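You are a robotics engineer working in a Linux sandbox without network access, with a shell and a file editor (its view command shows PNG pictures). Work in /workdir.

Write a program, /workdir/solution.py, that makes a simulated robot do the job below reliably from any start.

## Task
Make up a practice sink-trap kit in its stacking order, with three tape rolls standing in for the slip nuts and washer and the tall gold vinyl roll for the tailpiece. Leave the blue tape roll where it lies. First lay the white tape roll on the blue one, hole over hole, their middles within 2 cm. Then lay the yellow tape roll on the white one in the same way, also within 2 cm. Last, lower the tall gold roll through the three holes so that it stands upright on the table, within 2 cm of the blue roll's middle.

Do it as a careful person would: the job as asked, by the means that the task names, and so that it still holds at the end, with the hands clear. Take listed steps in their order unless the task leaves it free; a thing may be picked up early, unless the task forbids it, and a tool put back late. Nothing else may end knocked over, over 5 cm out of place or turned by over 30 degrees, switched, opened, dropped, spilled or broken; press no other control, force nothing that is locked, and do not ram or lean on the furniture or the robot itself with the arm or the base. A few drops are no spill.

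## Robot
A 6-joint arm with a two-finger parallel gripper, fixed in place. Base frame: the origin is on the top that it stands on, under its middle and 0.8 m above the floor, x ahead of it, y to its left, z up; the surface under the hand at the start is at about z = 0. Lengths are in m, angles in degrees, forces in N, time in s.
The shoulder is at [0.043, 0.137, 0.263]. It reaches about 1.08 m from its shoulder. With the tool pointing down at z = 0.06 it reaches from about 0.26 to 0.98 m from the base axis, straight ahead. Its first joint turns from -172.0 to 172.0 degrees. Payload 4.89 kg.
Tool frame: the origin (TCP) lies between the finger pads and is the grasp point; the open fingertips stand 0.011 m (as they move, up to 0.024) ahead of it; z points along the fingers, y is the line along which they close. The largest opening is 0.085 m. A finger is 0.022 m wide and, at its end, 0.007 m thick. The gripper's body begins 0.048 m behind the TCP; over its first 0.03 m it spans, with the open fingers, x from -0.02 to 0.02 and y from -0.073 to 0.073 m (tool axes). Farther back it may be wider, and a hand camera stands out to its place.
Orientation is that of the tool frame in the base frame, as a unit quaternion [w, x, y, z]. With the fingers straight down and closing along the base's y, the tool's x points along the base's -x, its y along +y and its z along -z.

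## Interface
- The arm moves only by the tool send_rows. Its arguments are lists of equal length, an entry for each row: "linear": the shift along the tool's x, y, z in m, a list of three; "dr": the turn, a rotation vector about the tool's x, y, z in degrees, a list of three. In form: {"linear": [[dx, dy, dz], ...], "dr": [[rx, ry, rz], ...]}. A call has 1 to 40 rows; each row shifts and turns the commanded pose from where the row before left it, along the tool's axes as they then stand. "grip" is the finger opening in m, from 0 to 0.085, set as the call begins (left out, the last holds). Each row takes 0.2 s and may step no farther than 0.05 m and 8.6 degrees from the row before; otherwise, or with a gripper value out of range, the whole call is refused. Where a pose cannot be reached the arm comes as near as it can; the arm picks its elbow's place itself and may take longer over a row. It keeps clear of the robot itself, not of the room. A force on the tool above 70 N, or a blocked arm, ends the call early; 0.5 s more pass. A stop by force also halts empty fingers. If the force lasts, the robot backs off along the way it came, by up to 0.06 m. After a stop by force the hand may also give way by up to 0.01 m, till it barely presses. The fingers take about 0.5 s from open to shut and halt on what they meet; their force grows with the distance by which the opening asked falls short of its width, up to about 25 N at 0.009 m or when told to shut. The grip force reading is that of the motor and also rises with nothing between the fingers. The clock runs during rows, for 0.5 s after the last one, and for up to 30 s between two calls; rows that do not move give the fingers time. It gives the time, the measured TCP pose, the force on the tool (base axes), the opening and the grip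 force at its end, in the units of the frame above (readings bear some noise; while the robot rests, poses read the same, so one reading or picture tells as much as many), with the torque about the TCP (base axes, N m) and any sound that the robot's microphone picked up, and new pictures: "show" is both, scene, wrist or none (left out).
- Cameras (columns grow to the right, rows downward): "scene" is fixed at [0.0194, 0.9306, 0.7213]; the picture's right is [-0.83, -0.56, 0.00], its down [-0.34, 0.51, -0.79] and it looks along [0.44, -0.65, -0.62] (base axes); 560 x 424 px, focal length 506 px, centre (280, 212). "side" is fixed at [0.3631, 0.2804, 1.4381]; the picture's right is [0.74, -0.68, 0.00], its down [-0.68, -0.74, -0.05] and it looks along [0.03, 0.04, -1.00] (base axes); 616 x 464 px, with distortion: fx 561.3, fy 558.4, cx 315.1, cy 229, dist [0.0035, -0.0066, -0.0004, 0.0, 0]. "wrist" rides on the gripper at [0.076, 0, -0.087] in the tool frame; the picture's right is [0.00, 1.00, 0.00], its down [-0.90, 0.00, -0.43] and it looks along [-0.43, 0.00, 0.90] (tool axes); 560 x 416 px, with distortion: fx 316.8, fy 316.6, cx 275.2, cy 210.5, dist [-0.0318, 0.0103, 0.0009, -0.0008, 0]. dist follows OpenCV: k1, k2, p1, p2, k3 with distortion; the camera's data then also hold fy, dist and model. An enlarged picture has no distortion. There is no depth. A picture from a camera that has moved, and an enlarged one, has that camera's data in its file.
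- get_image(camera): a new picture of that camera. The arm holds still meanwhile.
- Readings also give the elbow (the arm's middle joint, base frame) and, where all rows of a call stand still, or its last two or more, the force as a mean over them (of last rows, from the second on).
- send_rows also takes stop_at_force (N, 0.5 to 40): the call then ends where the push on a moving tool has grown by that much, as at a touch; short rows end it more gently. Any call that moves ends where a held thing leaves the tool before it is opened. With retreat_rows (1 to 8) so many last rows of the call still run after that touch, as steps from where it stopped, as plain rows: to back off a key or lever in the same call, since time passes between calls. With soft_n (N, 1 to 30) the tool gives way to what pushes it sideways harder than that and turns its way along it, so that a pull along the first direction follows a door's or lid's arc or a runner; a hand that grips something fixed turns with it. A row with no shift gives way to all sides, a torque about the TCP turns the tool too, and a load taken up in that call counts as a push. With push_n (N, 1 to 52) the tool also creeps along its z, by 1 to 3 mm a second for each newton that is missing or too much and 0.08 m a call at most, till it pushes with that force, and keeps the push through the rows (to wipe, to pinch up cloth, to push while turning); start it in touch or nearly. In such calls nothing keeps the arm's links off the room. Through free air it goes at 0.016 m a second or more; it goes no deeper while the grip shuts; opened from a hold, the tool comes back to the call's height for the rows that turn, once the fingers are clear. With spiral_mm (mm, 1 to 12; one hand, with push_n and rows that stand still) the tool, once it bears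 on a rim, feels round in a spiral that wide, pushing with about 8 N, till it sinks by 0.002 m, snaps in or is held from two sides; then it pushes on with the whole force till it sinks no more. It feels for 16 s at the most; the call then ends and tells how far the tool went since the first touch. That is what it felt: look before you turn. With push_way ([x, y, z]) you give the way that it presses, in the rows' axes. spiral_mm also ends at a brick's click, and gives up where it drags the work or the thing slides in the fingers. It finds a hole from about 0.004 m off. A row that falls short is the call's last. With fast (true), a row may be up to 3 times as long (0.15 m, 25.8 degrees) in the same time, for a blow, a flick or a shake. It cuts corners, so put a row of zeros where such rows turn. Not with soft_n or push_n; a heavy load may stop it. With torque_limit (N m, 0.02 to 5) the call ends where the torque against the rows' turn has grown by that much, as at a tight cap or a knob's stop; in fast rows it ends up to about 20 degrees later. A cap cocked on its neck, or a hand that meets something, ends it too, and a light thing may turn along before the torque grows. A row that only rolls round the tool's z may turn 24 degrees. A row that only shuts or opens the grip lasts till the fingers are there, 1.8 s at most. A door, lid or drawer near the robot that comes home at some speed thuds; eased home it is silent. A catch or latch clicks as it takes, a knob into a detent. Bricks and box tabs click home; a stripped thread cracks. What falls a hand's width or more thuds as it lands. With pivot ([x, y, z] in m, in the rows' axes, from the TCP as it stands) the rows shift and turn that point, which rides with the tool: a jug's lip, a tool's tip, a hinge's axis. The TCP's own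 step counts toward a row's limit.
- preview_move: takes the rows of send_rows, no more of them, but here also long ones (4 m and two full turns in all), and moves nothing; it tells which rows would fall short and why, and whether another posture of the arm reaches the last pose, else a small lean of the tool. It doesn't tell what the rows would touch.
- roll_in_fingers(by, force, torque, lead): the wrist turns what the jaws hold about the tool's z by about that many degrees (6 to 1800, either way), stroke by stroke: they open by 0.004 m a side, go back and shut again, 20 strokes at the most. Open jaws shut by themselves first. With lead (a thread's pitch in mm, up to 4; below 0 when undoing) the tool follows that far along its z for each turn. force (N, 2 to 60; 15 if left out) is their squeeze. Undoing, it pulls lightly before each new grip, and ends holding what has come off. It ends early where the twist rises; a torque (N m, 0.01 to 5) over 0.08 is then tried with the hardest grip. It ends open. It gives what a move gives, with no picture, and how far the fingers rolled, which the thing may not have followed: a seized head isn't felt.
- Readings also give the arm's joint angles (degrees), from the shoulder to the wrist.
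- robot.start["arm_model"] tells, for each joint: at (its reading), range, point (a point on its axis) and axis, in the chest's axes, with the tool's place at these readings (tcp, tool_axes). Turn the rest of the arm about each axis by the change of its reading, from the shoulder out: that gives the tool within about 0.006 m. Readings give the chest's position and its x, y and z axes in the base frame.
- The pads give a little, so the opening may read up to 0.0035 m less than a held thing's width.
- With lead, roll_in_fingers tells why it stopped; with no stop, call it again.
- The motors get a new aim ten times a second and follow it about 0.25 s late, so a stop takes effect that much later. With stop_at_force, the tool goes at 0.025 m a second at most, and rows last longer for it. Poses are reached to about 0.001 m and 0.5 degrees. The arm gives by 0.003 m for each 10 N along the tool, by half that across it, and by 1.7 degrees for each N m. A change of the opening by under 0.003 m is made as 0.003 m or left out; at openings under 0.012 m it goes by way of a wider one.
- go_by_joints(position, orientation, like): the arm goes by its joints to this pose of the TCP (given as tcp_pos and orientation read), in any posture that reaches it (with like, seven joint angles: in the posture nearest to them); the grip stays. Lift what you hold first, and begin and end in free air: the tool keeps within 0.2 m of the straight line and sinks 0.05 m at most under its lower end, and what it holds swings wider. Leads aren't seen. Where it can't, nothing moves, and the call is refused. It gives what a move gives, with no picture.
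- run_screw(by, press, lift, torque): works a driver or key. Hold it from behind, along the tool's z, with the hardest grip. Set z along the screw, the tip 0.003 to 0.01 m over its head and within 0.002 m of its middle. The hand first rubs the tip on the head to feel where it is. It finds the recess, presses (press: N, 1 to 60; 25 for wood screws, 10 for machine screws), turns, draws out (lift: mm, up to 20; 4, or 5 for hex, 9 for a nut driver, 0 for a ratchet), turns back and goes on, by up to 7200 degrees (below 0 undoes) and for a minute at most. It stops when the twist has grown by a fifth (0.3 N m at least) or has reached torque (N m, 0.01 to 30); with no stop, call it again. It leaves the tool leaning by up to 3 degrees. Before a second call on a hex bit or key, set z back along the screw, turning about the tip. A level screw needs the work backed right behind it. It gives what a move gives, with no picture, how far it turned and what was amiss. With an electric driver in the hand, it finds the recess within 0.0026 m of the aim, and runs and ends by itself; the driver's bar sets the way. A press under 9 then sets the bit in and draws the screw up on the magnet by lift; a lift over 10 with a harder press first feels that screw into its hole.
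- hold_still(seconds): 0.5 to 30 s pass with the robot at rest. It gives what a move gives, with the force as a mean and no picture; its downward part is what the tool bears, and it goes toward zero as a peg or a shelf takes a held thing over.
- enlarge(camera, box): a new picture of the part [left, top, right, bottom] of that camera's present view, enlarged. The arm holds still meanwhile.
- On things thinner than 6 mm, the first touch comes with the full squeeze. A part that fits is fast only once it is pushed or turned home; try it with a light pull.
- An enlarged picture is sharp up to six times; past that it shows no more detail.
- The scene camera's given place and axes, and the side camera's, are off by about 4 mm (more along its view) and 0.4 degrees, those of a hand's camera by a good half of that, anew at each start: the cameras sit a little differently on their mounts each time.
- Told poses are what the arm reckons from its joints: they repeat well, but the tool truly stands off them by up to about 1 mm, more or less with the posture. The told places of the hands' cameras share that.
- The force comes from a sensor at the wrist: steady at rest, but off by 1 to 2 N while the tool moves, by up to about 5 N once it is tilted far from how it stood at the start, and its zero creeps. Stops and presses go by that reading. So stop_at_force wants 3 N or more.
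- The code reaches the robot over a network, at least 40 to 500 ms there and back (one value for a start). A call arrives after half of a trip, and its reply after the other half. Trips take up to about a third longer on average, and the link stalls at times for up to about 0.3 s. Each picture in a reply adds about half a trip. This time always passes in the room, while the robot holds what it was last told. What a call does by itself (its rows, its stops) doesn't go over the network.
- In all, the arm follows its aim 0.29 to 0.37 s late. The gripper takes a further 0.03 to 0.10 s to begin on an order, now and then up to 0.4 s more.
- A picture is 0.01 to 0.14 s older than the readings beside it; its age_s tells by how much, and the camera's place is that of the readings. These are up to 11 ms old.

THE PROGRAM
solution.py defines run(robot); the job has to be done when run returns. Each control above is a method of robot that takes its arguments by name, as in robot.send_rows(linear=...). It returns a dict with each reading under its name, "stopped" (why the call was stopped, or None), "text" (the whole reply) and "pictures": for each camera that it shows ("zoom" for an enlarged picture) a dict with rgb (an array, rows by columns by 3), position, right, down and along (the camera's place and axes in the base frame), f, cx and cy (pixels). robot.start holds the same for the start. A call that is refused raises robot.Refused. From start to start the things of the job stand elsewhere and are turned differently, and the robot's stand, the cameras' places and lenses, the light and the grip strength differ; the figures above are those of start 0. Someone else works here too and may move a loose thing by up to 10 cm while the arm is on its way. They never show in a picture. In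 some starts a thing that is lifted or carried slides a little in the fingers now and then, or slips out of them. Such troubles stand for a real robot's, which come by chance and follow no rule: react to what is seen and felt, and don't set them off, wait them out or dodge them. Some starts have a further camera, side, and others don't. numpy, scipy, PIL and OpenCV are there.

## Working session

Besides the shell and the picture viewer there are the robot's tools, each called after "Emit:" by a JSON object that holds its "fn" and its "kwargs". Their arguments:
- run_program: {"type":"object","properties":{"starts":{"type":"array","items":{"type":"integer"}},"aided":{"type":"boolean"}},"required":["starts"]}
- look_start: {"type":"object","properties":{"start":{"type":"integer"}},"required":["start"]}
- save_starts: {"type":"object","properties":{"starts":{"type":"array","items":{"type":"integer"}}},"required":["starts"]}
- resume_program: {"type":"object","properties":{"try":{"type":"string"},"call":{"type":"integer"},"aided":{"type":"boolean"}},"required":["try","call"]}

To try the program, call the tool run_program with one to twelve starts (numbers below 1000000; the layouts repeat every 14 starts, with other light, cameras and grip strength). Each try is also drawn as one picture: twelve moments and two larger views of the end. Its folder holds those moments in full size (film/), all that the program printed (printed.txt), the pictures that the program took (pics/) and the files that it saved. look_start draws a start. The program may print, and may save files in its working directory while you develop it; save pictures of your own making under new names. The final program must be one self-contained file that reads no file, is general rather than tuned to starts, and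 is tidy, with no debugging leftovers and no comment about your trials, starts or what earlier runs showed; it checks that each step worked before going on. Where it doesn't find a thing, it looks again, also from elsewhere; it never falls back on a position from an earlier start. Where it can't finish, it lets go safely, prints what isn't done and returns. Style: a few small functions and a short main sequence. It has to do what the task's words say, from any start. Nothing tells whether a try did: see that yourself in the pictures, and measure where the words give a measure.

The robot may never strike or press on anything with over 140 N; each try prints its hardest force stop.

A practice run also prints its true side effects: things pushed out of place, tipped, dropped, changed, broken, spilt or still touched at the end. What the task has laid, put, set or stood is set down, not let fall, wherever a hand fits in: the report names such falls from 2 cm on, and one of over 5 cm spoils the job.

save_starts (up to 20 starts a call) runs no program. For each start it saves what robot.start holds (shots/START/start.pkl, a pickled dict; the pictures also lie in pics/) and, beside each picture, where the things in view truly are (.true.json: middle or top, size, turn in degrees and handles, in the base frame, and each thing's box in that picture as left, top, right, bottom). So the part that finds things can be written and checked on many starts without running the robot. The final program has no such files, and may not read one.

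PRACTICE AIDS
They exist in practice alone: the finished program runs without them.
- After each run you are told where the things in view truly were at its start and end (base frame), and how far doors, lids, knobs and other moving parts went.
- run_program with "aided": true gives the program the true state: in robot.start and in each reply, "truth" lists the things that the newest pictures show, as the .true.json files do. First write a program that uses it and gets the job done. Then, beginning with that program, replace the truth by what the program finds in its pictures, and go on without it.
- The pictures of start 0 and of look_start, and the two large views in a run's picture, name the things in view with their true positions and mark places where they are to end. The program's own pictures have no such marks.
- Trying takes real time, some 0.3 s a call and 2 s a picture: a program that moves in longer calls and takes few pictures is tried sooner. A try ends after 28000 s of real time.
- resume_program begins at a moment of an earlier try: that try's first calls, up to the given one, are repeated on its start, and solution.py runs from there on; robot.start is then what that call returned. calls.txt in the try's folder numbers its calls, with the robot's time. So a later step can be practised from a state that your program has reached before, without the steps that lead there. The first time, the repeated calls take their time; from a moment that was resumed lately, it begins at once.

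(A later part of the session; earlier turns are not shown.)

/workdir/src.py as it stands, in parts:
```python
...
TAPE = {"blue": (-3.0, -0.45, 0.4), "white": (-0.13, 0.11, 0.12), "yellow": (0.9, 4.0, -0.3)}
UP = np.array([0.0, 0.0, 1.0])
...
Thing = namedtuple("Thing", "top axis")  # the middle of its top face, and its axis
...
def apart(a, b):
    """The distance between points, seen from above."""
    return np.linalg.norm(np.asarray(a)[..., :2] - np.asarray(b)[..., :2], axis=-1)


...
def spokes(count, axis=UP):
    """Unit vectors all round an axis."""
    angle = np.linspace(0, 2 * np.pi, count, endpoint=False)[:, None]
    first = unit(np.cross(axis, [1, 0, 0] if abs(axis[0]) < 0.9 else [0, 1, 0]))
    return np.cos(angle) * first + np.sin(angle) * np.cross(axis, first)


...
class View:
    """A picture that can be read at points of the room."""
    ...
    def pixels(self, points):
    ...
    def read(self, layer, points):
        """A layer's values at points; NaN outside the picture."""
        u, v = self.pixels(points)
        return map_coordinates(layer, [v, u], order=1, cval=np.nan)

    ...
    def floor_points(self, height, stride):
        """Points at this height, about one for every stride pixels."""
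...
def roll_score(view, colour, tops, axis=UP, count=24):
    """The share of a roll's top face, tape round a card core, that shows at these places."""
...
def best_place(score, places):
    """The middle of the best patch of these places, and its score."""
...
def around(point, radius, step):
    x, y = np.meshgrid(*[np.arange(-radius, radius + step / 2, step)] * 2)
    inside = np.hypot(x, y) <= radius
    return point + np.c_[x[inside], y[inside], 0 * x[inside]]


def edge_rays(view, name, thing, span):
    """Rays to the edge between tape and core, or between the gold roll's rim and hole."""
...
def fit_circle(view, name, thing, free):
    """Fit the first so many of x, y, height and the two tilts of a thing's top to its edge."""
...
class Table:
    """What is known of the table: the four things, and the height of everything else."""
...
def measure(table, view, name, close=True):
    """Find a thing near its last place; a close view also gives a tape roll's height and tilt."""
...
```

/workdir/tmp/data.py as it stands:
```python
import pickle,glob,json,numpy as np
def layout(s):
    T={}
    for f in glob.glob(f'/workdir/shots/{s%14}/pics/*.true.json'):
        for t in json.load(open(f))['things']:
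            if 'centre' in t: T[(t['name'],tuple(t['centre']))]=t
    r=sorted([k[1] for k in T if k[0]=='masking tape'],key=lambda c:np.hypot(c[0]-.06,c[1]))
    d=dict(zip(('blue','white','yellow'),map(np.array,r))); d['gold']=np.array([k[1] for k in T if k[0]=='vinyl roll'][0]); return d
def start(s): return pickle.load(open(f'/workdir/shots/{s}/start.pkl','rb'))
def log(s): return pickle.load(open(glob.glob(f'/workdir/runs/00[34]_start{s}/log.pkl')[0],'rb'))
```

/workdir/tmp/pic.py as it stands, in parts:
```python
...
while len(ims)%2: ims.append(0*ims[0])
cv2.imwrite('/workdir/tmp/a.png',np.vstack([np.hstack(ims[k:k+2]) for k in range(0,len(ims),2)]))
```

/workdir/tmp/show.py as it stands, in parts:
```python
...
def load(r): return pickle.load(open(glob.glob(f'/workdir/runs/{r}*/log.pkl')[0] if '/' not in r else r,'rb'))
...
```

Emit:
{"fn": "run_program", "kwargs": {"starts": [100,101,102,103,104,105,106], "aided": false}}

```text
start 100: the program ran to its end; ended at 244 s after 122 calls; force stops 0; side effects: none; picture: runs/017_start100/film.png
truly, at the start (base frame, m): masking tape middle [0.418, 0.499, 0.013], turned -159.0 degrees; masking tape middle [0.49, 0.267, 0.013], turned -135.0 degrees; masking tape middle [0.758, 0.682, 0.013], turned -91.0 degrees; vinyl roll middle [0.573, 0.122, 0.153], turned -119.0 degrees; size label middle [0.447, -0.111, 0.15], turned -45.0 degrees; blank tumbler middle [0.474, -0.085, 0.103], turned -135.0 degrees; tumbler cradle middle [0.371, 0.025, 0.021], turned -135.0 degrees; sanding block middle [0.456, -0.194, 0.015], turned -45.0 degrees; vinyl wad middle [0.337, -0.102, 0.01], turned -135.0 degrees; scrap dish middle [0.329, -0.11, 0.015], turned -135.0 degrees; cured tumbler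 middle [0.612, -0.23, 0.103], turned -135.0 degrees; mixing cup middle [0.414, -0.265, 0.031], turned -135.0 degrees; vinyl squeegee middle [0.24, -0.029, 0.006], turned -127.0 degrees; mixing cup middle [0.463, -0.322, 0.031], turned -135.0 degrees; paint brush middle [0.223, -0.124, 0.005], turned -47.0 degrees; stir stick middle [0.569, -0.293, 0.003], turned -47.0 degrees
truly, at the end (base frame, m): masking tape middle [0.486, 0.263, 0.038], turned -169.0 degrees; masking tape middle [0.49, 0.267, 0.013], turned -135.0 degrees; masking tape middle [0.485, 0.263, 0.063], turned -93.0 degrees; vinyl roll middle [0.484, 0.26, 0.153], turned -71.0 degrees; craft table top [0.728, 0.262, 0.0], turned -135.0 degrees
truly, parts that move: alcohol spray trigger turns from 0 (shut) to 20 (open) degrees: -0 at the start, -0 to -0 on the way, -0 at the end; epoxy resin pump slides from 0 (shut) to 16 (open) mm: -0 at the start, -0 to -0 on the way, -0 at the end; weeding pen button slides from 0 (shut) to 5 (open) mm: -0 at the start, -0 to -0 on the way, -0 at the end; heat gun switch turns from -12 (shut) to 12 (open) degrees: -12 at the start, -12 to -12 on the way, -12 at the end
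Done: the kit is made up.

start 101: the program ran to its end; ended at 207 s after 116 calls; force stops 0; side effects: none; picture: runs/017_start101/film.png
truly, at the start (base frame, m): masking tape middle [0.106, 0.622, 0.013], turned -54.0 degrees; masking tape middle [0.138, 0.403, 0.013], turned -90.0 degrees; masking tape middle [0.141, 0.819, 0.013], turned 173.0 degrees; vinyl roll middle [0.307, 0.485, 0.153], turned -140.0 degrees; vinyl overhang middle [0.242, 0.701, 0.036], its own corners [[0.238, 0.702, 0.0], [0.238, 0.702, 0.0], [0.247, 0.699, 0.0], [0.247, 0.699, 0.0]], 39% lying open; snowflake tumbler middle [0.338, 0.663, 0.037], turned -112.0 degrees; long vinyl strip middle [0.303, 0.649, 0.012], its own corners [[0.344, 0.62, 0.027], [0.25, 0.685, 0.002], [0.254, 0.689, 0.001], [0.345, 0.621, 0.021]], 100% lying open; tumbler cradle middle [0.245, 0.23, 0.021], turned -90.0 degrees; weeding pen button middle [0.384, 0.547, 0.006], slid to -0.0 (shut 0.0, open 0.005); weeding pen middle [0.41, 0.485, 0.007], turned 21.0 degrees; blank tumbler middle [0.395, 0.225, 0.103], turned -90.0 degrees
truly, at the end (base frame, m): masking tape middle [0.139, 0.404, 0.038], turned -49.0 degrees; masking tape middle [0.138, 0.403, 0.013], turned -90.0 degrees; masking tape middle [0.139, 0.403, 0.063], turned 173.0 degrees; vinyl roll middle [0.139, 0.396, 0.153], turned -124.0 degrees; craft table top [0.33, 0.65, 0.0], turned -90.0 degrees
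truly, parts that move: weeding pen button slides from 0 (shut) to 5 (open) mm: -0 at the start, -0 to -0 on the way, -0 at the end; alcohol spray trigger turns from 0 (shut) to 20 (open) degrees: -0 at the start, -0 to -0 on the way, -0 at the end
Done: the kit is made up.

start 102: the program ran to its end; ended at 248 s after 120 calls; force stops 0; side effects: none; picture: runs/017_start102/film.png
truly, at the start (base frame, m): masking tape middle [0.411, 0.436, 0.013], turned 118.0 degrees; masking tape middle [0.494, 0.087, 0.013], turned -135.0 degrees; masking tape middle [0.649, 0.629, 0.013], turned 40.0 degrees; vinyl roll middle [0.564, 0.236, 0.153], turned -136.0 degrees; craft table top [0.728, 0.262, 0.0], turned -135.0 degrees
truly, at the end (base frame, m): masking tape middle [0.492, 0.087, 0.038], turned 108.0 degrees; masking tape middle [0.494, 0.087, 0.013], turned -135.0 degrees; masking tape middle [0.488, 0.088, 0.063], turned 62.0 degrees; vinyl roll middle [0.489, 0.092, 0.153], turned -154.0 degrees; craft table top [0.728, 0.262, 0.0], turned -135.0 degrees; blank tumbler middle [0.474, -0.085, 0.103], turned -135.0 degrees
truly, parts that move: alcohol spray trigger turns from 0 (shut) to 20 (open) degrees: -0 at the start, -0 to -0 on the way, -0 at the end; epoxy resin pump slides from 0 (shut) to 16 (open) mm: -0 at the start, -0 to -0 on the way, -0 at the end; weeding pen button slides from 0 (shut) to 5 (open) mm: -0 at the start, -0 to -0 on the way, -0 at the end; UV lamp key slides from 0 (shut) to 2 (open) mm: -0 at the start, -0 to -0 on the way, -0 at the end; UV lamp tray slides from 0 (shut) to 85 (open) mm: 0 at the start, 0 to 0 on the way, 0 at the end
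Done: the kit is made up.

start 103: the program ran to its end; ended at 286 s after 158 calls; force stops 0; side effects: none; picture: runs/017_start103/film.png
truly, at the start (base frame, m): masking tape middle [0.119, 0.782, 0.013], turned -28.0 degrees; masking tape middle [0.15, 0.448, 0.013], turned -90.0 degrees; masking tape middle [0.329, 0.867, 0.013], turned 78.0 degrees; vinyl roll middle [0.281, 0.503, 0.153], turned -105.0 degrees; craft table top [0.33, 0.7, 0.0], turned -90.0 degrees; tumbler cradle middle [0.245, 0.28, 0.021], turned -90.0 degrees; blank tumbler middle [0.395, 0.275, 0.103], turned -90.0 degrees; vinyl overhang middle [0.242, 0.751, 0.036], its own corners [[0.238, 0.752, 0.0], [0.238, 0.752, 0.0], [0.247, 0.749, 0.0], [0.247, 0.749, 0.0]], 39% lying open; weeding pen middle [0.41, 0.535, 0.007], turned 21.0 degrees; weeding pen button middle [0.384, 0.597, 0.006], slid to -0.0 (shut 0.0, open 0.005); snowflake tumbler middle [0.338, 0.713, 0.037], turned -112.0 degrees; long vinyl strip middle [0.303, 0.699, 0.012], its own corners [[0.344, 0.67, 0.027], [0.25, 0.735, 0.002], [0.254, 0.739, 0.001], [0.345, 0.671, 0.021]], 100% lying open
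truly, at the end (base frame, m): masking tape middle [0.15, 0.452, 0.038], turned 132.0 degrees; masking tape middle [0.15, 0.448, 0.013], turned -90.0 degrees; masking tape middle [0.148, 0.458, 0.063], turned 30.0 degrees; vinyl roll middle [0.152, 0.452, 0.153], turned -70.0 degrees; craft table top [0.33, 0.7, 0.0], turned -90.0 degrees
truly, parts that move: weeding pen button slides from 0 (shut) to 5 (open) mm: -0 at the start, -0 to -0 on the way, -0 at the end; alcohol spray trigger turns from 0 (shut) to 20 (open) degrees: -0 at the start, -0 to -0 on the way, -0 at the end; UV lamp key slides from 0 (shut) to 2 (open) mm: -0 at the start, -0 to -0 on the way, -0 at the end; UV lamp tray slides from 0 (shut) to 85 (open) mm: 0 at the start, 0 to 0 on the way, 0 at the end
Trouble: the white roll slipped out of the fingers
Done: the kit is made up.

start 104: the program ran to its end; ended at 200 s after 117 calls; force stops 0; side effects: none; picture: runs/017_start104/film.png
truly, at the start (base frame, m): masking tape middle [0.074, 0.652, 0.013], turned 5.0 degrees; masking tape middle [0.143, 0.431, 0.013], turned -90.0 degrees; masking tape middle [0.092, 0.911, 0.013], turned 176.0 degrees; vinyl roll middle [0.296, 0.473, 0.153], turned -9.0 degrees; craft table top [0.33, 0.7, 0.0], turned -90.0 degrees; blank tumbler middle [0.395, 0.275, 0.103], turned -90.0 degrees; weeding pen middle [0.41, 0.535, 0.007], turned 21.0 degrees; cured tumbler middle [0.595, 0.27, 0.103], turned -90.0 degrees; tumbler cradle middle [0.245, 0.28, 0.021], turned -90.0 degrees; weeding pen button middle [0.384, 0.597, 0.006], slid to -0.0 (shut 0.0, open 0.005); sanding block middle [0.46, 0.185, 0.015], turned 0.0 degrees; vinyl sheet middle [0.543, 0.534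, 0.0], its own corners [[0.363, 0.546, 0.0], [0.497, 0.36, 0.0], [0.723, 0.523, 0.0], [0.589, 0.709, 0.0]], 100% lying open; vinyl wad middle [0.311, 0.166, 0.01], turned -90.0 degrees; scrap dish middle [0.31, 0.155, 0.015], turned -90.0 degrees; vinyl wad middle [0.31, 0.14, 0.011], turned -90.0 degrees; key ring blank middle [0.626, 0.358, 0.002], turned -60.0 degrees
truly, at the end (base frame, m): masking tape middle [0.139, 0.433, 0.038], turned -3.0 degrees; masking tape middle [0.143, 0.431, 0.013], turned -90.0 degrees; masking tape middle [0.141, 0.433, 0.063], turned 57.0 degrees; vinyl roll middle [0.141, 0.434, 0.153], turned -50.0 degrees; craft table top [0.33, 0.7, 0.0], turned -90.0 degrees
truly, parts that move: weeding pen button slides from 0 (shut) to 5 (open) mm: -0 at the start, -0 to -0 on the way, -0 at the end; alcohol spray trigger turns from 0 (shut) to 20 (open) degrees: -0 at the start, -0 to -0 on the way, -0 at the end; epoxy resin pump slides from 0 (shut) to 16 (open) mm: -0 at the start, -0 to -0 on the way, -0 at the end; heat gun switch turns from -12 (shut) to 12 (open) degrees: -12 at the start, -12 to -12 on the way, -12 at the end
Done: the kit is made up.

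start 105: the program ran to its end; ended at 202 s after 117 calls; force stops 0; side effects: none; picture: runs/017_start105/film.png
truly, at the start (base frame, m): masking tape middle [0.475, 0.535, 0.013], turned 123.0 degrees; masking tape middle [0.508, 0.224, 0.013], turned -135.0 degrees; masking tape middle [0.731, 0.563, 0.013], turned -104.0 degrees; vinyl roll middle [0.574, 0.317, 0.153], turned 172.0 degrees
truly, at the end (base frame, m): masking tape middle [0.507, 0.223, 0.038], turned -168.0 degrees; masking tape middle [0.508, 0.224, 0.013], turned -135.0 degrees; masking tape middle [0.505, 0.218, 0.063], turned -10.0 degrees; vinyl roll middle [0.507, 0.22, 0.153], turned 167.0 degrees; craft table top [0.728, 0.262, 0.0], turned -135.0 degrees
truly, parts that move: weeding pen button slides from 0 (shut) to 5 (open) mm: -0 at the start, -0 to -0 on the way, -0 at the end; heat gun switch turns from -12 (shut) to 12 (open) degrees: -12 at the start, -12 to -12 on the way, -12 at the end; UV lamp key slides from 0 (shut) to 2 (open) mm: -0 at the start, -0 to -0 on the way, -0 at the end
Done: the kit is made up.

start 106: the program ran to its end; ended at 196 s after 114 calls; force stops 0; side effects: none; picture: runs/017_start106/film.png
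truly, at the start (base frame, m): masking tape middle [0.579, 0.057, 0.013], turned 121.0 degrees; masking tape middle [0.346, 0.03, 0.013], turned -180.0 degrees; masking tape middle [0.976, -0.075, 0.013], turned 120.0 degrees; vinyl roll middle [0.463, -0.135, 0.153], turned -74.0 degrees; craft table top [0.7, -0.33, 0.0], turned -180.0 degrees; blank tumbler middle [0.275, -0.395, 0.103], turned -180.0 degrees; weeding pen middle [0.535, -0.409, 0.007], turned -69.0 degrees; tumbler cradle middle [0.28, -0.245, 0.021], turned -180.0 degrees; weeding pen button middle [0.597, -0.384, 0.006], slid to -0.0 (shut 0.0, open 0.005); snowflake tumbler middle [0.713, -0.338, 0.037], turned 159.0 degrees; long vinyl strip middle [0.699, -0.303, 0.012], its own corners [[0.671, -0.344, 0.027], [0.735, -0.25, 0.002], [0.739, -0.254, 0.001], [0.671, -0.345, 0.021]], 100% lying open; vinyl sheet middle [0.535, -0.543, 0.0], its own corners [[0.546, -0.363, 0.0], [0.36, -0.496, 0.0], [0.523, -0.723, 0.0], [0.709, -0.589, 0.0]], 100% lying open; cured tumbler middle [0.27, -0.595, 0.103], turned -180.0 degrees; scrap dish middle [0.155, -0.31, 0.015], turned -180.0 degrees; sanding block middle [0.185, -0.46, 0.015], turned -90.0 degrees; vinyl overhang middle [0.751, -0.242, 0.036], its own corners [[0.752, -0.237, 0.0], [0.752, -0.237, 0.0], [0.749, -0.246, 0.0], [0.749, -0.246, 0.0]], 39% lying open
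truly, at the end (base frame, m): masking tape middle [0.346, 0.029, 0.038], turned 85.0 degrees; masking tape middle [0.346, 0.03, 0.013], turned -180.0 degrees; masking tape middle [0.347, 0.032, 0.063], turned 6.0 degrees; vinyl roll middle [0.343, 0.03, 0.153], turned -44.0 degrees
truly, parts that move: weeding pen button slides from 0 (shut) to 5 (open) mm: -0 at the start, -0 to -0 on the way, -0 at the end; heat gun switch turns from -12 (shut) to 12 (open) degrees: -12 at the start, -12 to -12 on the way, -12 at the end
Done: the kit is made up.
```

```bash
cd /workdir && grep -n -i -E "pickle|truth|open\(|_DROP" solution.py | cut -c1-110
```

```text
624:def fingertip_drop(lean):
637:        reach = np.c_[0.012 * np.sin(np.radians(lean)), ROLL_WALL * side, ROLL_HEIGHT - fingertip_drop(lea
639:    poses[:, 2] = np.maximum(poses[:, 2], fingertip_drop(poses[:, 4]) - 0.002)
```

Emit:
{"fn": "run_program", "kwargs": {"starts": [107,108,109,110,111,112,113], "aided": false}}

```text
start 107: the program ran to its end; ended at 212 s after 115 calls; force stops 0; side effects: none; picture: runs/018_start107/film.png
truly, at the start (base frame, m): masking tape middle [0.438, 0.474, 0.013], turned -179.0 degrees; masking tape middle [0.41, 0.232, 0.013], turned -135.0 degrees; masking tape middle [0.665, 0.642, 0.013], turned -17.0 degrees; vinyl roll middle [0.607, 0.206, 0.153], turned 122.0 degrees; craft table top [0.728, 0.262, 0.0], turned -135.0 degrees; vinyl overhang middle [0.702, 0.36, 0.036], its own corners [[0.7, 0.364, 0.0], [0.7, 0.364, 0.0], [0.704, 0.355, 0.0], [0.704, 0.355, 0.0]], 39% lying open; tumbler cradle middle [0.371, 0.025, 0.021], turned -135.0 degrees; snowflake tumbler middle [0.743, 0.266, 0.037], turned -156.0 degrees
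truly, at the end (base frame, m): masking tape middle [0.409, 0.235, 0.038], turned 133.0 degrees; masking tape middle [0.41, 0.232, 0.013], turned -135.0 degrees; masking tape middle [0.408, 0.235, 0.063], turned -27.0 degrees; vinyl roll middle [0.41, 0.233, 0.153], turned 133.0 degrees; craft table top [0.728, 0.262, 0.0], turned -135.0 degrees
truly, parts that move: alcohol spray trigger turns from 0 (shut) to 20 (open) degrees: -0 at the start, -0 to -0 on the way, -0 at the end; weeding pen button slides from 0 (shut) to 5 (open) mm: -0 at the start, -0 to -0 on the way, -0 at the end
Done: the kit is made up.

start 108: the program ran to its end; ended at 277 s after 158 calls; force stops 0; side effects: none; picture: runs/018_start108/film.png
truly, at the start (base frame, m): masking tape middle [0.471, 0.506, 0.013], turned 157.0 degrees; masking tape middle [0.384, 0.258, 0.013], turned -135.0 degrees; masking tape middle [0.754, 0.681, 0.013], turned 109.0 degrees; vinyl roll middle [0.527, 0.314, 0.153], turned -99.0 degrees; tumbler cradle middle [0.371, 0.025, 0.021], turned -135.0 degrees
truly, at the end (base frame, m): masking tape middle [0.381, 0.258, 0.038], turned 153.0 degrees; masking tape middle [0.384, 0.258, 0.013], turned -135.0 degrees; masking tape middle [0.381, 0.257, 0.063], turned 124.0 degrees; vinyl roll middle [0.384, 0.255, 0.153], turned -93.0 degrees; craft table top [0.728, 0.262, 0.0], turned -135.0 degrees
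truly, parts that move: weeding pen button slides from 0 (shut) to 5 (open) mm: -0 at the start, -0 to -0 on the way, -0 at the end; heat gun switch turns from -12 (shut) to 12 (open) degrees: -12 at the start, -12 to -12 on the way, -12 at the end
Trouble: the yellow roll did not come to its seat
Done: the kit is made up.

start 109: the program ran to its end; ended at 202 s after 118 calls; force stops 0; side effects: none; picture: runs/018_start109/film.png
truly, at the start (base frame, m): masking tape middle [0.044, 0.656, 0.013], turned 52.0 degrees; masking tape middle [0.187, 0.509, 0.013], turned -90.0 degrees; masking tape middle [0.166, 0.881, 0.013], turned 125.0 degrees; vinyl roll middle [0.282, 0.4, 0.153], turned 13.0 degrees; craft table top [0.33, 0.7, 0.0], turned -90.0 degrees; tumbler cradle middle [0.245, 0.28, 0.021], turned -90.0 degrees
truly, at the end (base frame, m): masking tape middle [0.189, 0.509, 0.038], turned 70.0 degrees; masking tape middle [0.187, 0.509, 0.013], turned -90.0 degrees; masking tape middle [0.19, 0.51, 0.063], turned 162.0 degrees; vinyl roll middle [0.191, 0.512, 0.153], turned -126.0 degrees; craft table top [0.33, 0.7, 0.0], turned -90.0 degrees
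truly, parts that move: alcohol spray trigger turns from 0 (shut) to 20 (open) degrees: -0 at the start, -0 to -0 on the way, -0 at the end; epoxy resin pump slides from 0 (shut) to 16 (open) mm: -0 at the start, -0 to -0 on the way, -0 at the end; weeding pen button slides from 0 (shut) to 5 (open) mm: -0 at the start, -0 to -0 on the way, -0 at the end
Done: the kit is made up.

start 110: the program ran to its end; ended at 232 s after 142 calls; force stops 0; side effects: none; picture: runs/018_start110/film.png
truly, at the start (base frame, m): masking tape middle [0.36, 0.47, 0.013], turned 7.0 degrees; masking tape middle [0.275, 0.241, 0.013], turned -135.0 degrees; masking tape middle [0.667, 0.596, 0.013], turned 55.0 degrees; vinyl roll middle [0.485, 0.219, 0.153], turned -17.0 degrees; craft table top [0.693, 0.297, 0.0], turned -135.0 degrees; blank tumbler middle [0.438, -0.049, 0.103], turned -135.0 degrees; weeding pen middle [0.632, 0.124, 0.007], turned -24.0 degrees; weeding pen button middle [0.658, 0.186, 0.006], slid to -0.0 (shut 0.0, open 0.005); tumbler cradle middle [0.336, 0.06, 0.021], turned -135.0 degrees; snowflake tumbler middle [0.708, 0.301, 0.037], turned -156.0 degrees; vinyl overhang middle [0.667, 0.395, 0.036], its own corners [[0.664, 0.399, 0.0], [0.664, 0.399, 0.0], [0.668, 0.391, 0.0], [0.668, 0.391, 0.0]], 39% lying open
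truly, at the end (base frame, m): masking tape middle [0.277, 0.24, 0.038], turned -25.0 degrees; masking tape middle [0.275, 0.241, 0.013], turned -135.0 degrees; masking tape middle [0.278, 0.241, 0.063], turned 51.0 degrees; vinyl roll middle [0.28, 0.236, 0.153], turned 51.0 degrees; craft table top [0.693, 0.297, 0.0], turned -135.0 degrees
truly, parts that move: weeding pen button slides from 0 (shut) to 5 (open) mm: -0 at the start, -0 to -0 on the way, -0 at the end; alcohol spray trigger turns from 0 (shut) to 20 (open) degrees: -0 at the start, -0 to -0 on the way, -0 at the end
Trouble: the yellow roll slipped out of the fingers
Done: the kit is made up.

start 111: the program ran to its end; ended at 189 s after 115 calls; force stops 0; side effects: none; picture: runs/018_start111/film.png
truly, at the start (base frame, m): masking tape middle [0.098, 0.687, 0.013], turned 9.0 degrees; masking tape middle [0.124, 0.422, 0.013], turned -90.0 degrees; masking tape middle [0.152, 0.886, 0.013], turned 67.0 degrees; vinyl roll middle [0.264, 0.554, 0.153], turned -62.0 degrees; craft table top [0.33, 0.7, 0.0], turned -90.0 degrees; blank tumbler middle [0.395, 0.275, 0.103], turned -90.0 degrees; tumbler cradle middle [0.245, 0.28, 0.021], turned -90.0 degrees; vinyl wad middle [0.311, 0.166, 0.01], turned -90.0 degrees; vinyl squeegee middle [0.19, 0.149, 0.006], turned -82.0 degrees; weeding pen middle [0.409, 0.535, 0.007], turned 21.0 degrees; scrap dish middle [0.31, 0.155, 0.015], turned -90.0 degrees
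truly, at the end (base frame, m): masking tape middle [0.122, 0.422, 0.038], turned -43.0 degrees; masking tape middle [0.124, 0.422, 0.013], turned -90.0 degrees; masking tape middle [0.12, 0.421, 0.063], turned -23.0 degrees; vinyl roll middle [0.121, 0.422, 0.153], turned -51.0 degrees; craft table top [0.33, 0.7, 0.0], turned -90.0 degrees
truly, parts that move: alcohol spray trigger turns from 0 (shut) to 20 (open) degrees: -0 at the start, -0 to -0 on the way, -0 at the end; weeding pen button slides from 0 (shut) to 5 (open) mm: -0 at the start, -0 to -0 on the way, -0 at the end
Done: the kit is made up.

start 112: the program ran to its end; ended at 206 s after 107 calls; force stops 0; side effects: none; picture: runs/018_start112/film.png
truly, at the start (base frame, m): masking tape middle [0.395, 0.517, 0.013], turned 106.0 degrees; masking tape middle [0.564, 0.231, 0.013], turned -135.0 degrees; masking tape middle [0.685, 0.561, 0.013], turned 128.0 degrees; vinyl roll middle [0.347, 0.226, 0.153], turned 33.0 degrees; craft table top [0.693, 0.297, 0.0], turned -135.0 degrees; vinyl overhang middle [0.667, 0.395, 0.036], its own corners [[0.664, 0.399, 0.0], [0.664, 0.399, 0.0], [0.668, 0.391, 0.0], [0.668, 0.391, 0.0]], 39% lying open; snowflake tumbler middle [0.708, 0.301, 0.037], turned -156.0 degrees; long vinyl strip middle [0.673, 0.316, 0.012], its own corners [[0.682, 0.267, 0.027], [0.661, 0.378, 0.002], [0.666, 0.379, 0.001], [0.683, 0.266, 0.021]], 100% lying open
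truly, at the end (base frame, m): masking tape middle [0.559, 0.23, 0.038], turned 60.0 degrees; masking tape middle [0.564, 0.231, 0.013], turned -135.0 degrees; masking tape middle [0.557, 0.227, 0.063], turned 170.0 degrees; vinyl roll middle [0.556, 0.229, 0.153], turned 51.0 degrees; craft table top [0.693, 0.297, 0.0], turned -135.0 degrees
truly, parts that move: alcohol spray trigger turns from 0 (shut) to 20 (open) degrees: -0 at the start, -0 to -0 on the way, -0 at the end; weeding pen button slides from 0 (shut) to 5 (open) mm: -0 at the start, -0 to -0 on the way, -0 at the end; UV lamp key slides from 0 (shut) to 2 (open) mm: -0 at the start, -0 to -0 on the way, -0 at the end
Done: the kit is made up.

start 113: the program ran to its end; ended at 181 s after 114 calls; force stops 0; side effects: none; picture: runs/018_start113/film.png
truly, at the start (base frame, m): masking tape middle [-0.016, 0.692, 0.013], turned -158.0 degrees; masking tape middle [0.154, 0.669, 0.013], turned -90.0 degrees; masking tape middle [0.026, 1.043, 0.013], turned 121.0 degrees; vinyl roll middle [0.265, 0.504, 0.153], turned -112.0 degrees
truly, at the end (base frame, m): masking tape middle [0.152, 0.669, 0.038], turned -123.0 degrees; masking tape middle [0.154, 0.669, 0.013], turned -90.0 degrees; masking tape middle [0.149, 0.67, 0.063], turned 17.0 degrees; vinyl roll middle [0.154, 0.668, 0.153], turned -101.0 degrees; vinyl overhang middle [0.242, 0.751, 0.036], its own corners [[0.237, 0.752, 0.0], [0.237, 0.752, 0.0], [0.246, 0.749, 0.0], [0.246, 0.749, 0.0]], 39% lying open
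truly, parts that move: alcohol spray trigger turns from 0 (shut) to 20 (open) degrees: -0 at the start, -0 to -0 on the way, -0 at the end; weeding pen button slides from 0 (shut) to 5 (open) mm: -0 at the start, -0 to -0 on the way, -0 at the end
Done: the kit is made up.
```

```bash
cd /workdir; ls runs/018_start108/pics | grep -v json | tr '\n' ' '; echo; sed -n 76,100p runs/018_start108/calls.txt | cut -c1-200
```

```text
000_scene.png 000_side.png 000_wrist.png 006_scene.png 009_wrist.png 012_wrist.png 013_scene.png 016_wrist.png 019_wrist.png 020_scene.png 023_wrist.png 026_wrist.png 027_scene.png 030_wrist.png 033_wrist.png 036_wrist.png 039_wrist.png 042_wrist.png 045_wrist.png 049_wrist.png 051_wrist.png 052_scene.png 058_wrist.png 059_scene.png 071_wrist.png 072_scene.png 084_wrist.png 088_wrist.png 089_scene.png 098_wrist.png 099_scene.png 111_wrist.png 122_wrist.png 124_wrist.png 127_wrist.png 130_wrist.png 131_scene.png 134_wrist.png 137_wrist.png 138_scene.png 146_wrist.png 147_scene.png 158_wrist.png 164_wrist.png 172_wrist.png 183_wrist.png 184_wrist.png 
76 123.9 s send_rows
77 126.0 s send_rows
78 129.3 s send_rows
79 129.6 s preview_move
80 137.6 s send_rows
81 137.8 s get_image
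82 138.3 s get_image
83 138.7 s preview_move
84 141.8 s send_rows
85 147.2 s send_rows
86 149.5 s send_rows
87 151.4 s send_rows
88 154.1 s send_rows
89 156.1 s send_rows
90 156.3 s preview_move
91 158.6 s send_rows
92 158.8 s get_image
93 160.9 s send_rows
94 163.6 s send_rows
95 165.3 s send_rows
96 167.1 s send_rows
97 167.8 s preview_move
98 170.3 s send_rows
99 174.4 s send_rows
100 177.2 s send_rows
```

View /workdir/runs/018_start108/film.png

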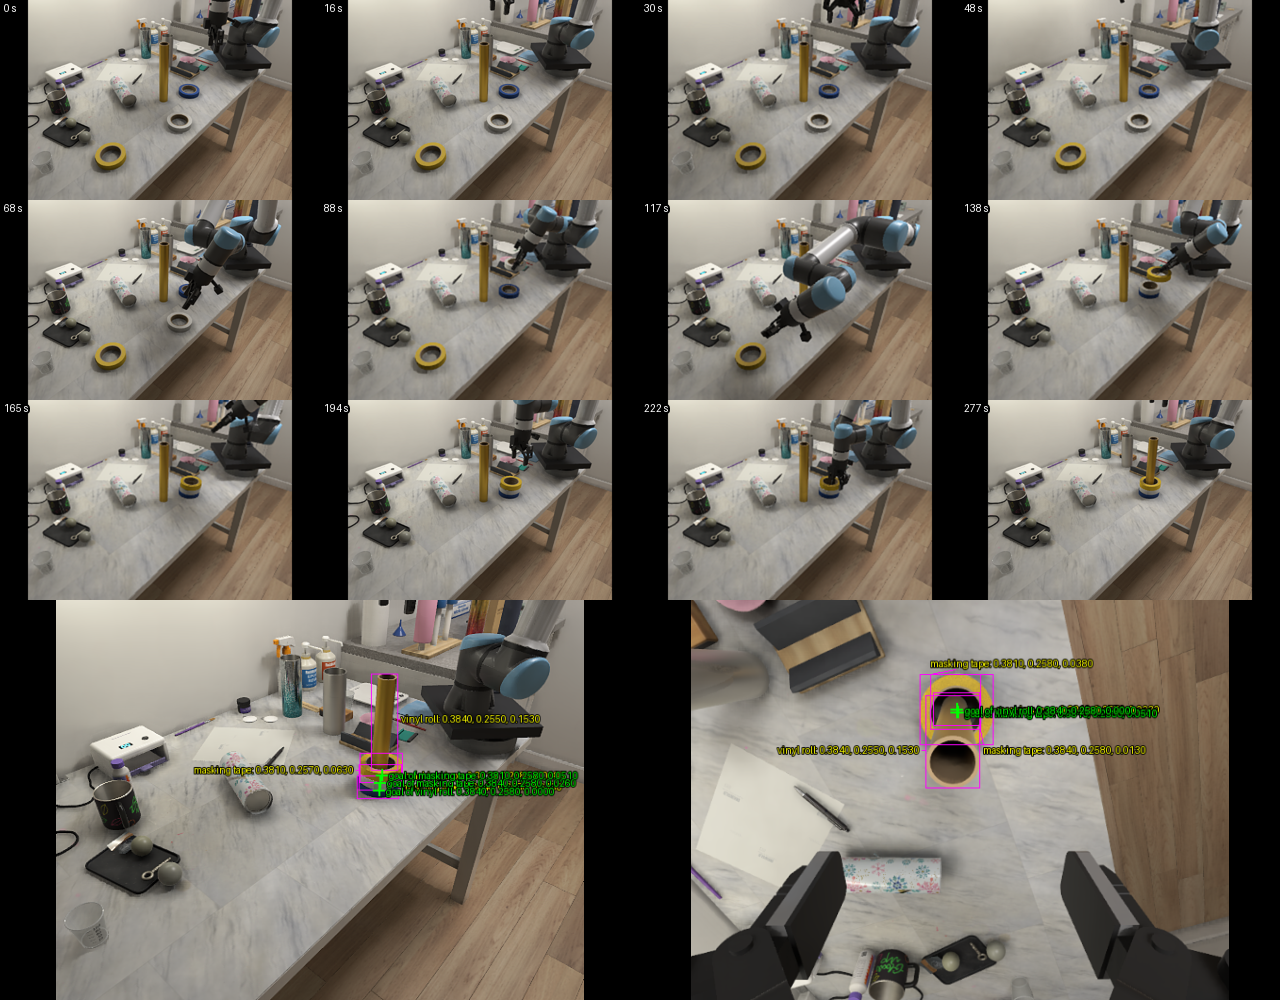

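```bash
cd /workdir && python3 - <<'E'
import cv2,numpy as np,json,sys
sys.path[:0]=['/workdir']
from src import *
d='runs/018_start108/pics/'; ims=[]
def view(n):
    j=json.load(open(d+n+'_wrist.json')); p={k:(np.array(v) if isinstance(v,list) else v) for k,v in j.items()}
    p['rgb']=cv2.imread(d+n+'_wrist.png')[...,::-1]; return View(p)
for n in ('084','088','098','111','130','134'):
    im=cv2.imread(d+n+'_wrist.png'); cv2.putText(im,n,(5,20),0,.7,(0,255,255),2); ims.append(cv2.resize(im,None,fx=.75,fy=.75))
cv2.imwrite('tmp/a.png',np.vstack([np.hstack(ims[:3]),np.hstack(ims[3:])]))
def m(n,name,top,close=True):
    T=Table(); T.things={'blue':Thing(np.array([.384,.258,.025]),UP),'white':Thing(np.array([.381,.258,.05]),UP)}; T.things[name]=Thing(np.array(top),UP)
    ok=measure(T,view(n),name,close); t=T.things[name]; print(n,name,ok,t.top.round(4),np.degrees(np.arccos(t.axis[2])).round(1))
m('071','blue',[.384,.258,.025]); m('084','white',[.384,.258,.05]); m('088','yellow',[.754,.681,.025]); m('098','white',[.384,.258,.05]); m('111','yellow',[.384,.258,.075]); m('130','yellow',[.384,.258,.075],False); m('134','yellow',[.384,.258,.075]); m('137','yellow',[.384,.258,.075]); m('146','white',[.384,.258,.05]);m('158','yellow',[.384,.258,.075])
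E
```

```text
071 blue True [0.3812 0.256  0.025 ] 0.0
084 white True [0.3779 0.2552 0.05  ] 0.0
088 yellow True [0.7507 0.6804 0.025 ] 0.0
098 white True [0.3772 0.2565 0.05  ] 0.0
111 yellow True [0.353  0.2606 0.084 ] 7.0
130 yellow True [0.3771 0.2521 0.075 ] 0.0
134 yellow True [0.3749 0.2532 0.075 ] 0.0
137 yellow True [0.3756 0.2521 0.075 ] 0.0
146 white True [0.3795 0.2551 0.05  ] 0.0
158 yellow True [0.3807 0.2529 0.075 ] 0.0
```

View /workdir/tmp/a.png

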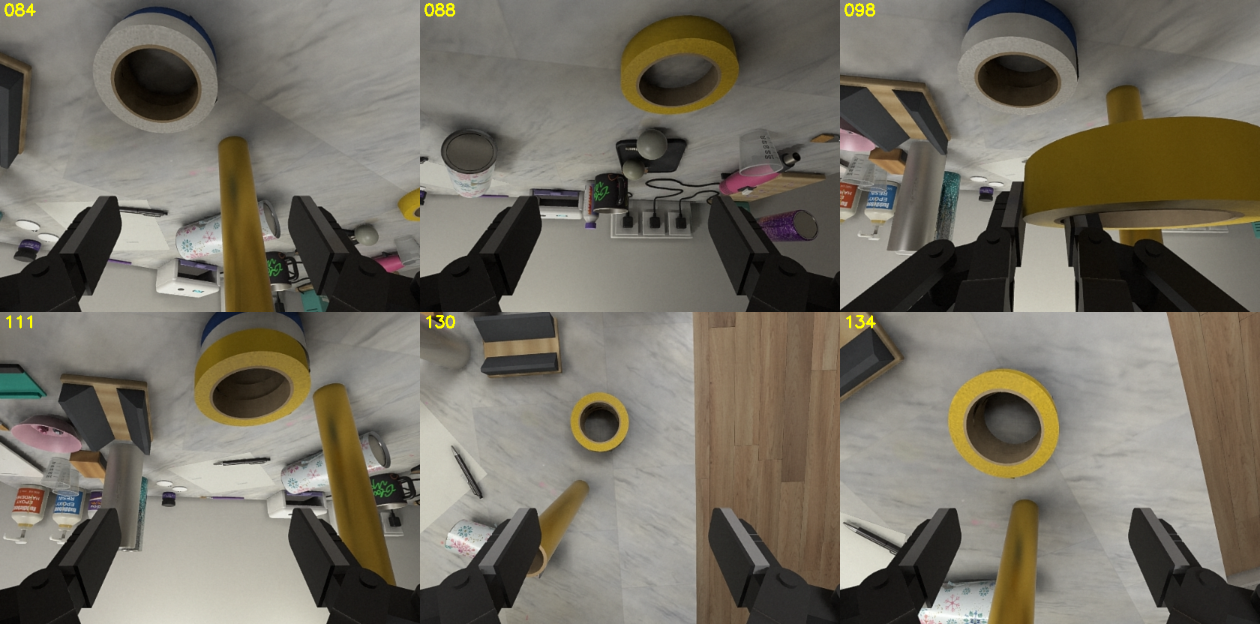

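```bash
cd /workdir && cat > tmp/pv.py <<'E'
import cv2,numpy as np,json,sys
sys.path[:0]=['/workdir']
from src import *
def view(run,n,cam='wrist'):
    d=f'/workdir/runs/{run}/pics/{n}_{cam}'
    j=json.load(open(d+'.json')); p={k:(np.array(v) if isinstance(v,list) else v) for k,v in j.items()}
    p['rgb']=cv2.imread(d+'.png')[...,::-1]; return View(p)
E
python3 - <<'E'
import sys; sys.path[:0]=['/workdir/tmp']
from pv import *
v=view('018_start108','111'); name='yellow'
top0=np.array([.379,.256,.075])
top,sc=best_place(lambda t:roll_score(v,name,t),around(top0,.13,.0025)); print(top,sc,roll_score(v,name,top0))
im=cv2.resize(v.rgb[...,::-1],None,fx=4,fy=4,interpolation=cv2.INTER_CUBIC)
def draw(t,col):
    u,w=v.pixels(t.top+.041*spokes(72,t.axis))
    for a,b in zip(u,w): cv2.circle(im,(int(a*4+2),int(b*4+2)),2,col,-1)
g=Thing(top,UP); draw(g,(255,0,0))
f=fit_circle(v,name,g,5); print(f,roll_score(v,name,*f)); draw(f,(0,0,255))
f2=fit_circle(v,name,g,2); print(f2,roll_score(v,name,*f2)); draw(f2,(0,255,0))
f3=fit_circle(v,name,f2,5); print(f3,roll_score(v,name,*f3))
for s in (.007,.004):
    rays,_=edge_rays(v,name,f2,s); print(len(rays))
u,w=v.pixels(v.eye+rays)
for a,b in zip(u,w): cv2.circle(im,(int(a*4+2),int(b*4+2)),3,(255,255,255),1)
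cv2.imwrite('tmp/a.png',im[:660,980:1720])
E
```

```text
[0.3735 0.2555 0.075 ] 0.6637583 0.37482953
Thing(top=array([0.37596591, 0.25491672, 0.07323186]), axis=array([0.0112975 , 0.01684263, 0.99979432])) 0.6172339
Thing(top=array([0.3726998 , 0.25536355, 0.075     ]), axis=array([0., 0., 1.])) 0.62694436
Thing(top=array([0.37576921, 0.25485584, 0.07327786]), axis=array([0.00889673, 0.01368752, 0.99986674])) 0.61724013
40
40
```

View /workdir/tmp/a.png

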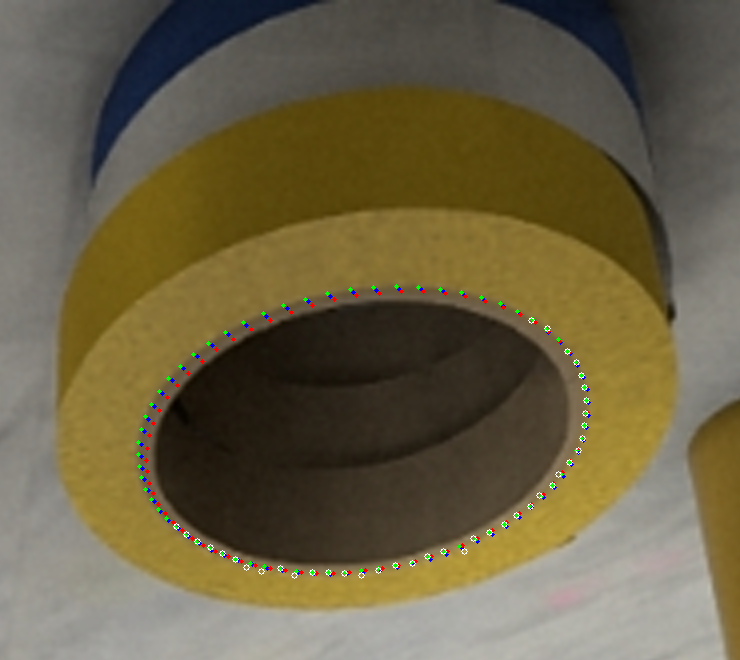

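```bash
cd /workdir && python3 - <<'E'
import sys; sys.path[:0]=['/workdir/tmp']
from pv import *
v=view('018_start108','111'); t=np.array([0.3727,0.2554,0.075])
np.set_printoptions(linewidth=200,precision=2)
print(v.read(v.warmth,t+.0475*spokes(24))); print(v.read(v.warmth,t+.038*spokes(24)))
# lowest tape warmth over all logged close views of the flat yellow roll
import pickle,glob
R=[]
for f in sorted(glob.glob('/workdir/runs/01[1-6]*/log.pkl')):
    D=pickle.load(open(f,'rb'))['log']
    for i,e in enumerate(D[:-1]):
        if e['call']!='get_image' or 'wrist' not in e['pics'] or 'look_down' in e['stack'] or 'hang' in e['stack'] or 'peek' in e['stack']: continue
        th=D[i+1]['things'].get('yellow'); 
        if th is None or 'yellow' not in e['things'] or np.allclose(th[0],e['things']['yellow'][0]) or th[1][2]<1: continue
        v=View(e['pics']['wrist']); w=v.read(v.warmth,th[0]+.0475*spokes(24)); c=v.read(v.warmth,th[0]+.038*spokes(24))
        R.append((np.nanpercentile(w,15),np.nanmedian(w),np.nanmedian(c),roll_score(v,'yellow',th[0])))
R=np.array(R); print(len(R)); print(R[np.argsort(R[:,0])][:10]); print(np.percentile(R,[0,50,100],axis=0))
E
sed -n '/^def measure/,/^def look_down/p' src.py; cat tmp/t6.py
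```

```text
[0.95 0.91 0.87 0.87 0.82 0.76 0.75 0.79 0.79 0.79 0.85 0.88 0.89 0.93 0.96 0.99 0.96 0.96 1.01 1.01 0.94 0.98 0.99 0.93]
[0.39 0.37 0.34 0.36 0.29 0.33 0.41 0.33 0.41 0.42 0.43 0.54 0.49 0.47 0.49 0.48 0.42 0.43 0.33 0.35 0.37 0.35 0.37 0.35]
80
[[0.34 1.16 0.35 0.71]
 [0.82 0.93 0.33 0.52]
 [0.84 0.9  0.34 0.44]
 [0.84 0.89 0.34 0.37]
 [0.85 1.01 0.34 0.8 ]
 [0.85 0.92 0.32 0.59]
 [0.85 1.04 0.31 0.8 ]
 [0.87 0.98 0.3  0.8 ]
 [0.89 0.95 0.37 0.68]
 [0.9  0.93 0.34 0.97]]
[[nan nan nan  0.]
 [nan nan nan  1.]
 [nan nan nan  1.]]
def measure(table, view, name, close=True):
    """Find a thing near its last place; a close view also gives a tape roll's height and tilt."""
    def match(top, axis, radius):
        score = lambda tops: rim_score(view, tops) if name == "gold" else roll_score(view, name, tops, axis)
        top, best = best_place(score, around(top, radius, 0.0025))
        return Thing(top, axis), best

    matches = [match(*table.things[name], 0.13)]
    if close and name != "gold" and matches[0][1] < 0.8:
        tops = [view.at_height(matches[0][0].top, height) for height in (0.025, 0.04, 0.06, 0.08)]
        axes = [UP, *unit(UP + 0.25 * spokes(8)), *unit(UP + 0.55 * spokes(10))]
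        matches.append(max((match(top, axis, 0.03) for top in tops for axis in axes), key=lambda pair: pair[1]))
    found = [thing for thing, score in matches if score > 0.4]
    if not found:
        return False
    thing = found[0]
    if name != "gold":
        thing = max((fit_circle(view, name, guess, 5 if close else 2) for guess in found),
                    key=lambda fit: roll_score(view, name, *fit) + fit.axis[2] / 2)
        height = table.resting_height(name, thing.top)
        if thing.axis[2] > np.cos(np.radians(7)) and (abs(thing.top[2] - height) < 0.017 or not close):
            thing = Thing(view.at_height(thing.top, height), UP)
    table.take(name)
    table.things[name] = fit_circle(view, name, thing, 2)
    return True


def look_down(arm, table, radius, bearing):
import pickle,sys,glob,time,numpy as np
sys.path[:0]=['/workdir','/workdir/tmp']
from src import *
import data
for s in range(20):
    lay=data.layout(s); P=data.start(s)['pictures']; out=[]
    for cam in('scene','side'):
      if cam in P:
        v=View(P[cam])
        for n in ORDER:
            t,sc=spot(v,n)[0]
            out.append('%s %.2f e%3.0f%s'%(n[0],sc,1000*apart(t.top,lay[n]),'L' if t.axis[2]<.5 else ''))
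        out.append('|')
    print('%2d'%s,*out)
numpy/lib/_nanfunctions_impl.py:1406: RuntimeWarning: All-NaN slice encountered
  return _nanquantile_unchecked(
<stdin>:16: RuntimeWarning: All-NaN slice encountered
```

```bash
cd /workdir && cat > tmp/t19.py <<'E'
# score margins of the tape colours: true place vs best elsewhere
import os; os.environ['OMP_NUM_THREADS']=os.environ['OPENBLAS_NUM_THREADS']='1'
import pickle,sys,glob,numpy as np,warnings
warnings.simplefilter('ignore')
sys.path[:0]=['/workdir','/workdir/tmp']
import src
from src import *
src.TAPE.update(eval(sys.argv[1])); names=sys.argv[2].split(',')
def one(f):
    D=pickle.load(open(f,'rb'))['log']; out=[]
    for i,e in enumerate(D[:-1]):
        if e['call']!='get_image' or 'hang' in e['stack'] or 'watch_tube' in e['stack']: continue
        (cam,p),=e['pics'].items(); v=View(p); th=D[i+1]['things']
        kind='fixed' if cam!='wrist' else 'far' if 'look_down' in e['stack'] else 'close'
        if kind=='far' and D[i-2]['call']!='get_image': continue
        for n in names:
            if n not in th: continue
            t,ax=th[n]
            changed=n not in e['things'] or not np.allclose(e['things'][n][0],t)
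            if not changed or ax[2]<1: continue
            true=roll_score(v,n,around(t,.012,.002)).max()
            pts=v.floor_points(t[2],3) if kind!='close' else around(t,.13,.003)
            false=roll_score(v,n,pts[apart(pts,t)>.03]).max()
            out.append((n,kind,true,false,f.split('/')[-2],i))
    return out
if __name__=='__main__':
    from multiprocessing import Pool
    with Pool(2) as P: R=sum(P.map(one,sorted(glob.glob('/workdir/runs/01[145]*/log.pkl'))),[])
    for n in names:
        for k in('fixed','far','close'):
            r=[x for x in R if x[:2]==(n,k)]
            print(n,k,len(r),'true low',['%.2f %s/%d'%(x[2],x[4][-2:],x[5]) for x in sorted(r,key=lambda x:x[2])[:4]],'false high',['%.2f'%x[3] for x in sorted(r,key=lambda x:-x[3])[:4]])
E
python3 tmp/t19.py "{}" blue,white,yellow; python3 tmp/t19.py "dict(yellow=(0.7,4.0,-0.3))" yellow;  python3 tmp/t19.py "dict(yellow=(0.6,4.0,-0.3))" yellow
```

```text
blue fixed 23 true low ['1.00 20/23', '1.00 21/23', '1.00 22/23', '1.00 23/23'] false high ['0.35', '0.33', '0.33', '0.32']
blue far 25 true low ['1.00 20/28', '1.00 21/28', '1.00 22/28', '1.00 23/28'] false high ['0.17', '0.17', '0.17', '0.17']
blue close 22 true low ['0.79 46/59', '0.79 62/56', '0.79 64/56', '0.83 22/57'] false high ['0.17', '0.17', '0.17', '0.17']
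white fixed 25 true low ['0.83 21/17', '0.87 64/14', '0.93 23/17', '0.93 52/17'] false high ['0.52', '0.52', '0.51', '0.45']
white far 26 true low ['1.00 20/22', '1.00 21/22', '1.00 22/22', '1.00 23/22'] false high ['0.34', '0.33', '0.33', '0.32']
white close 72 true low ['0.67 67/83', '0.71 58/107', '0.71 59/87', '0.72 61/84'] false high ['0.30', '0.28', '0.26', '0.25']
yellow fixed 24 true low ['0.89 21/11', '0.95 58/85', '1.00 47/11', '1.00 58/8'] false high ['0.36', '0.34', '0.29', '0.29']
yellow far 32 true low ['1.00 20/16', '1.00 20/109', '1.00 21/16', '1.00 22/16'] false high ['0.29', '0.25', '0.21', '0.21']
yellow close 75 true low ['0.53 24/90', '0.62 47/107', '0.68 21/73', '0.71 59/112'] false high ['0.38', '0.33', '0.33', '0.31']
yellow fixed 24 true low ['0.99 21/11', '1.00 20/11', '1.00 22/11', '1.00 23/11'] false high ['0.40', '0.38', '0.38', '0.33']
yellow far 32 true low ['1.00 20/16', '1.00 20/109', '1.00 21/16', '1.00 22/16'] false high ['0.29', '0.29', '0.26', '0.25']
yellow close 75 true low ['0.67 47/107', '0.71 59/112', '0.75 20/120', '0.75 22/98'] false high ['0.42', '0.38', '0.38', '0.38']
yellow fixed 24 true low ['0.99 21/11', '1.00 20/11', '1.00 22/11', '1.00 23/11'] false high ['0.43', '0.41', '0.38', '0.36']
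yellow far 32 true low ['1.00 20/16', '1.00 20/109', '1.00 21/16', '1.00 22/16'] false high ['0.32', '0.29', '0.29', '0.25']
yellow close 75 true low ['0.67 47/107', '0.71 59/112', '0.75 20/120', '0.75 22/98'] false high ['0.42', '0.38', '0.38', '0.38']
```

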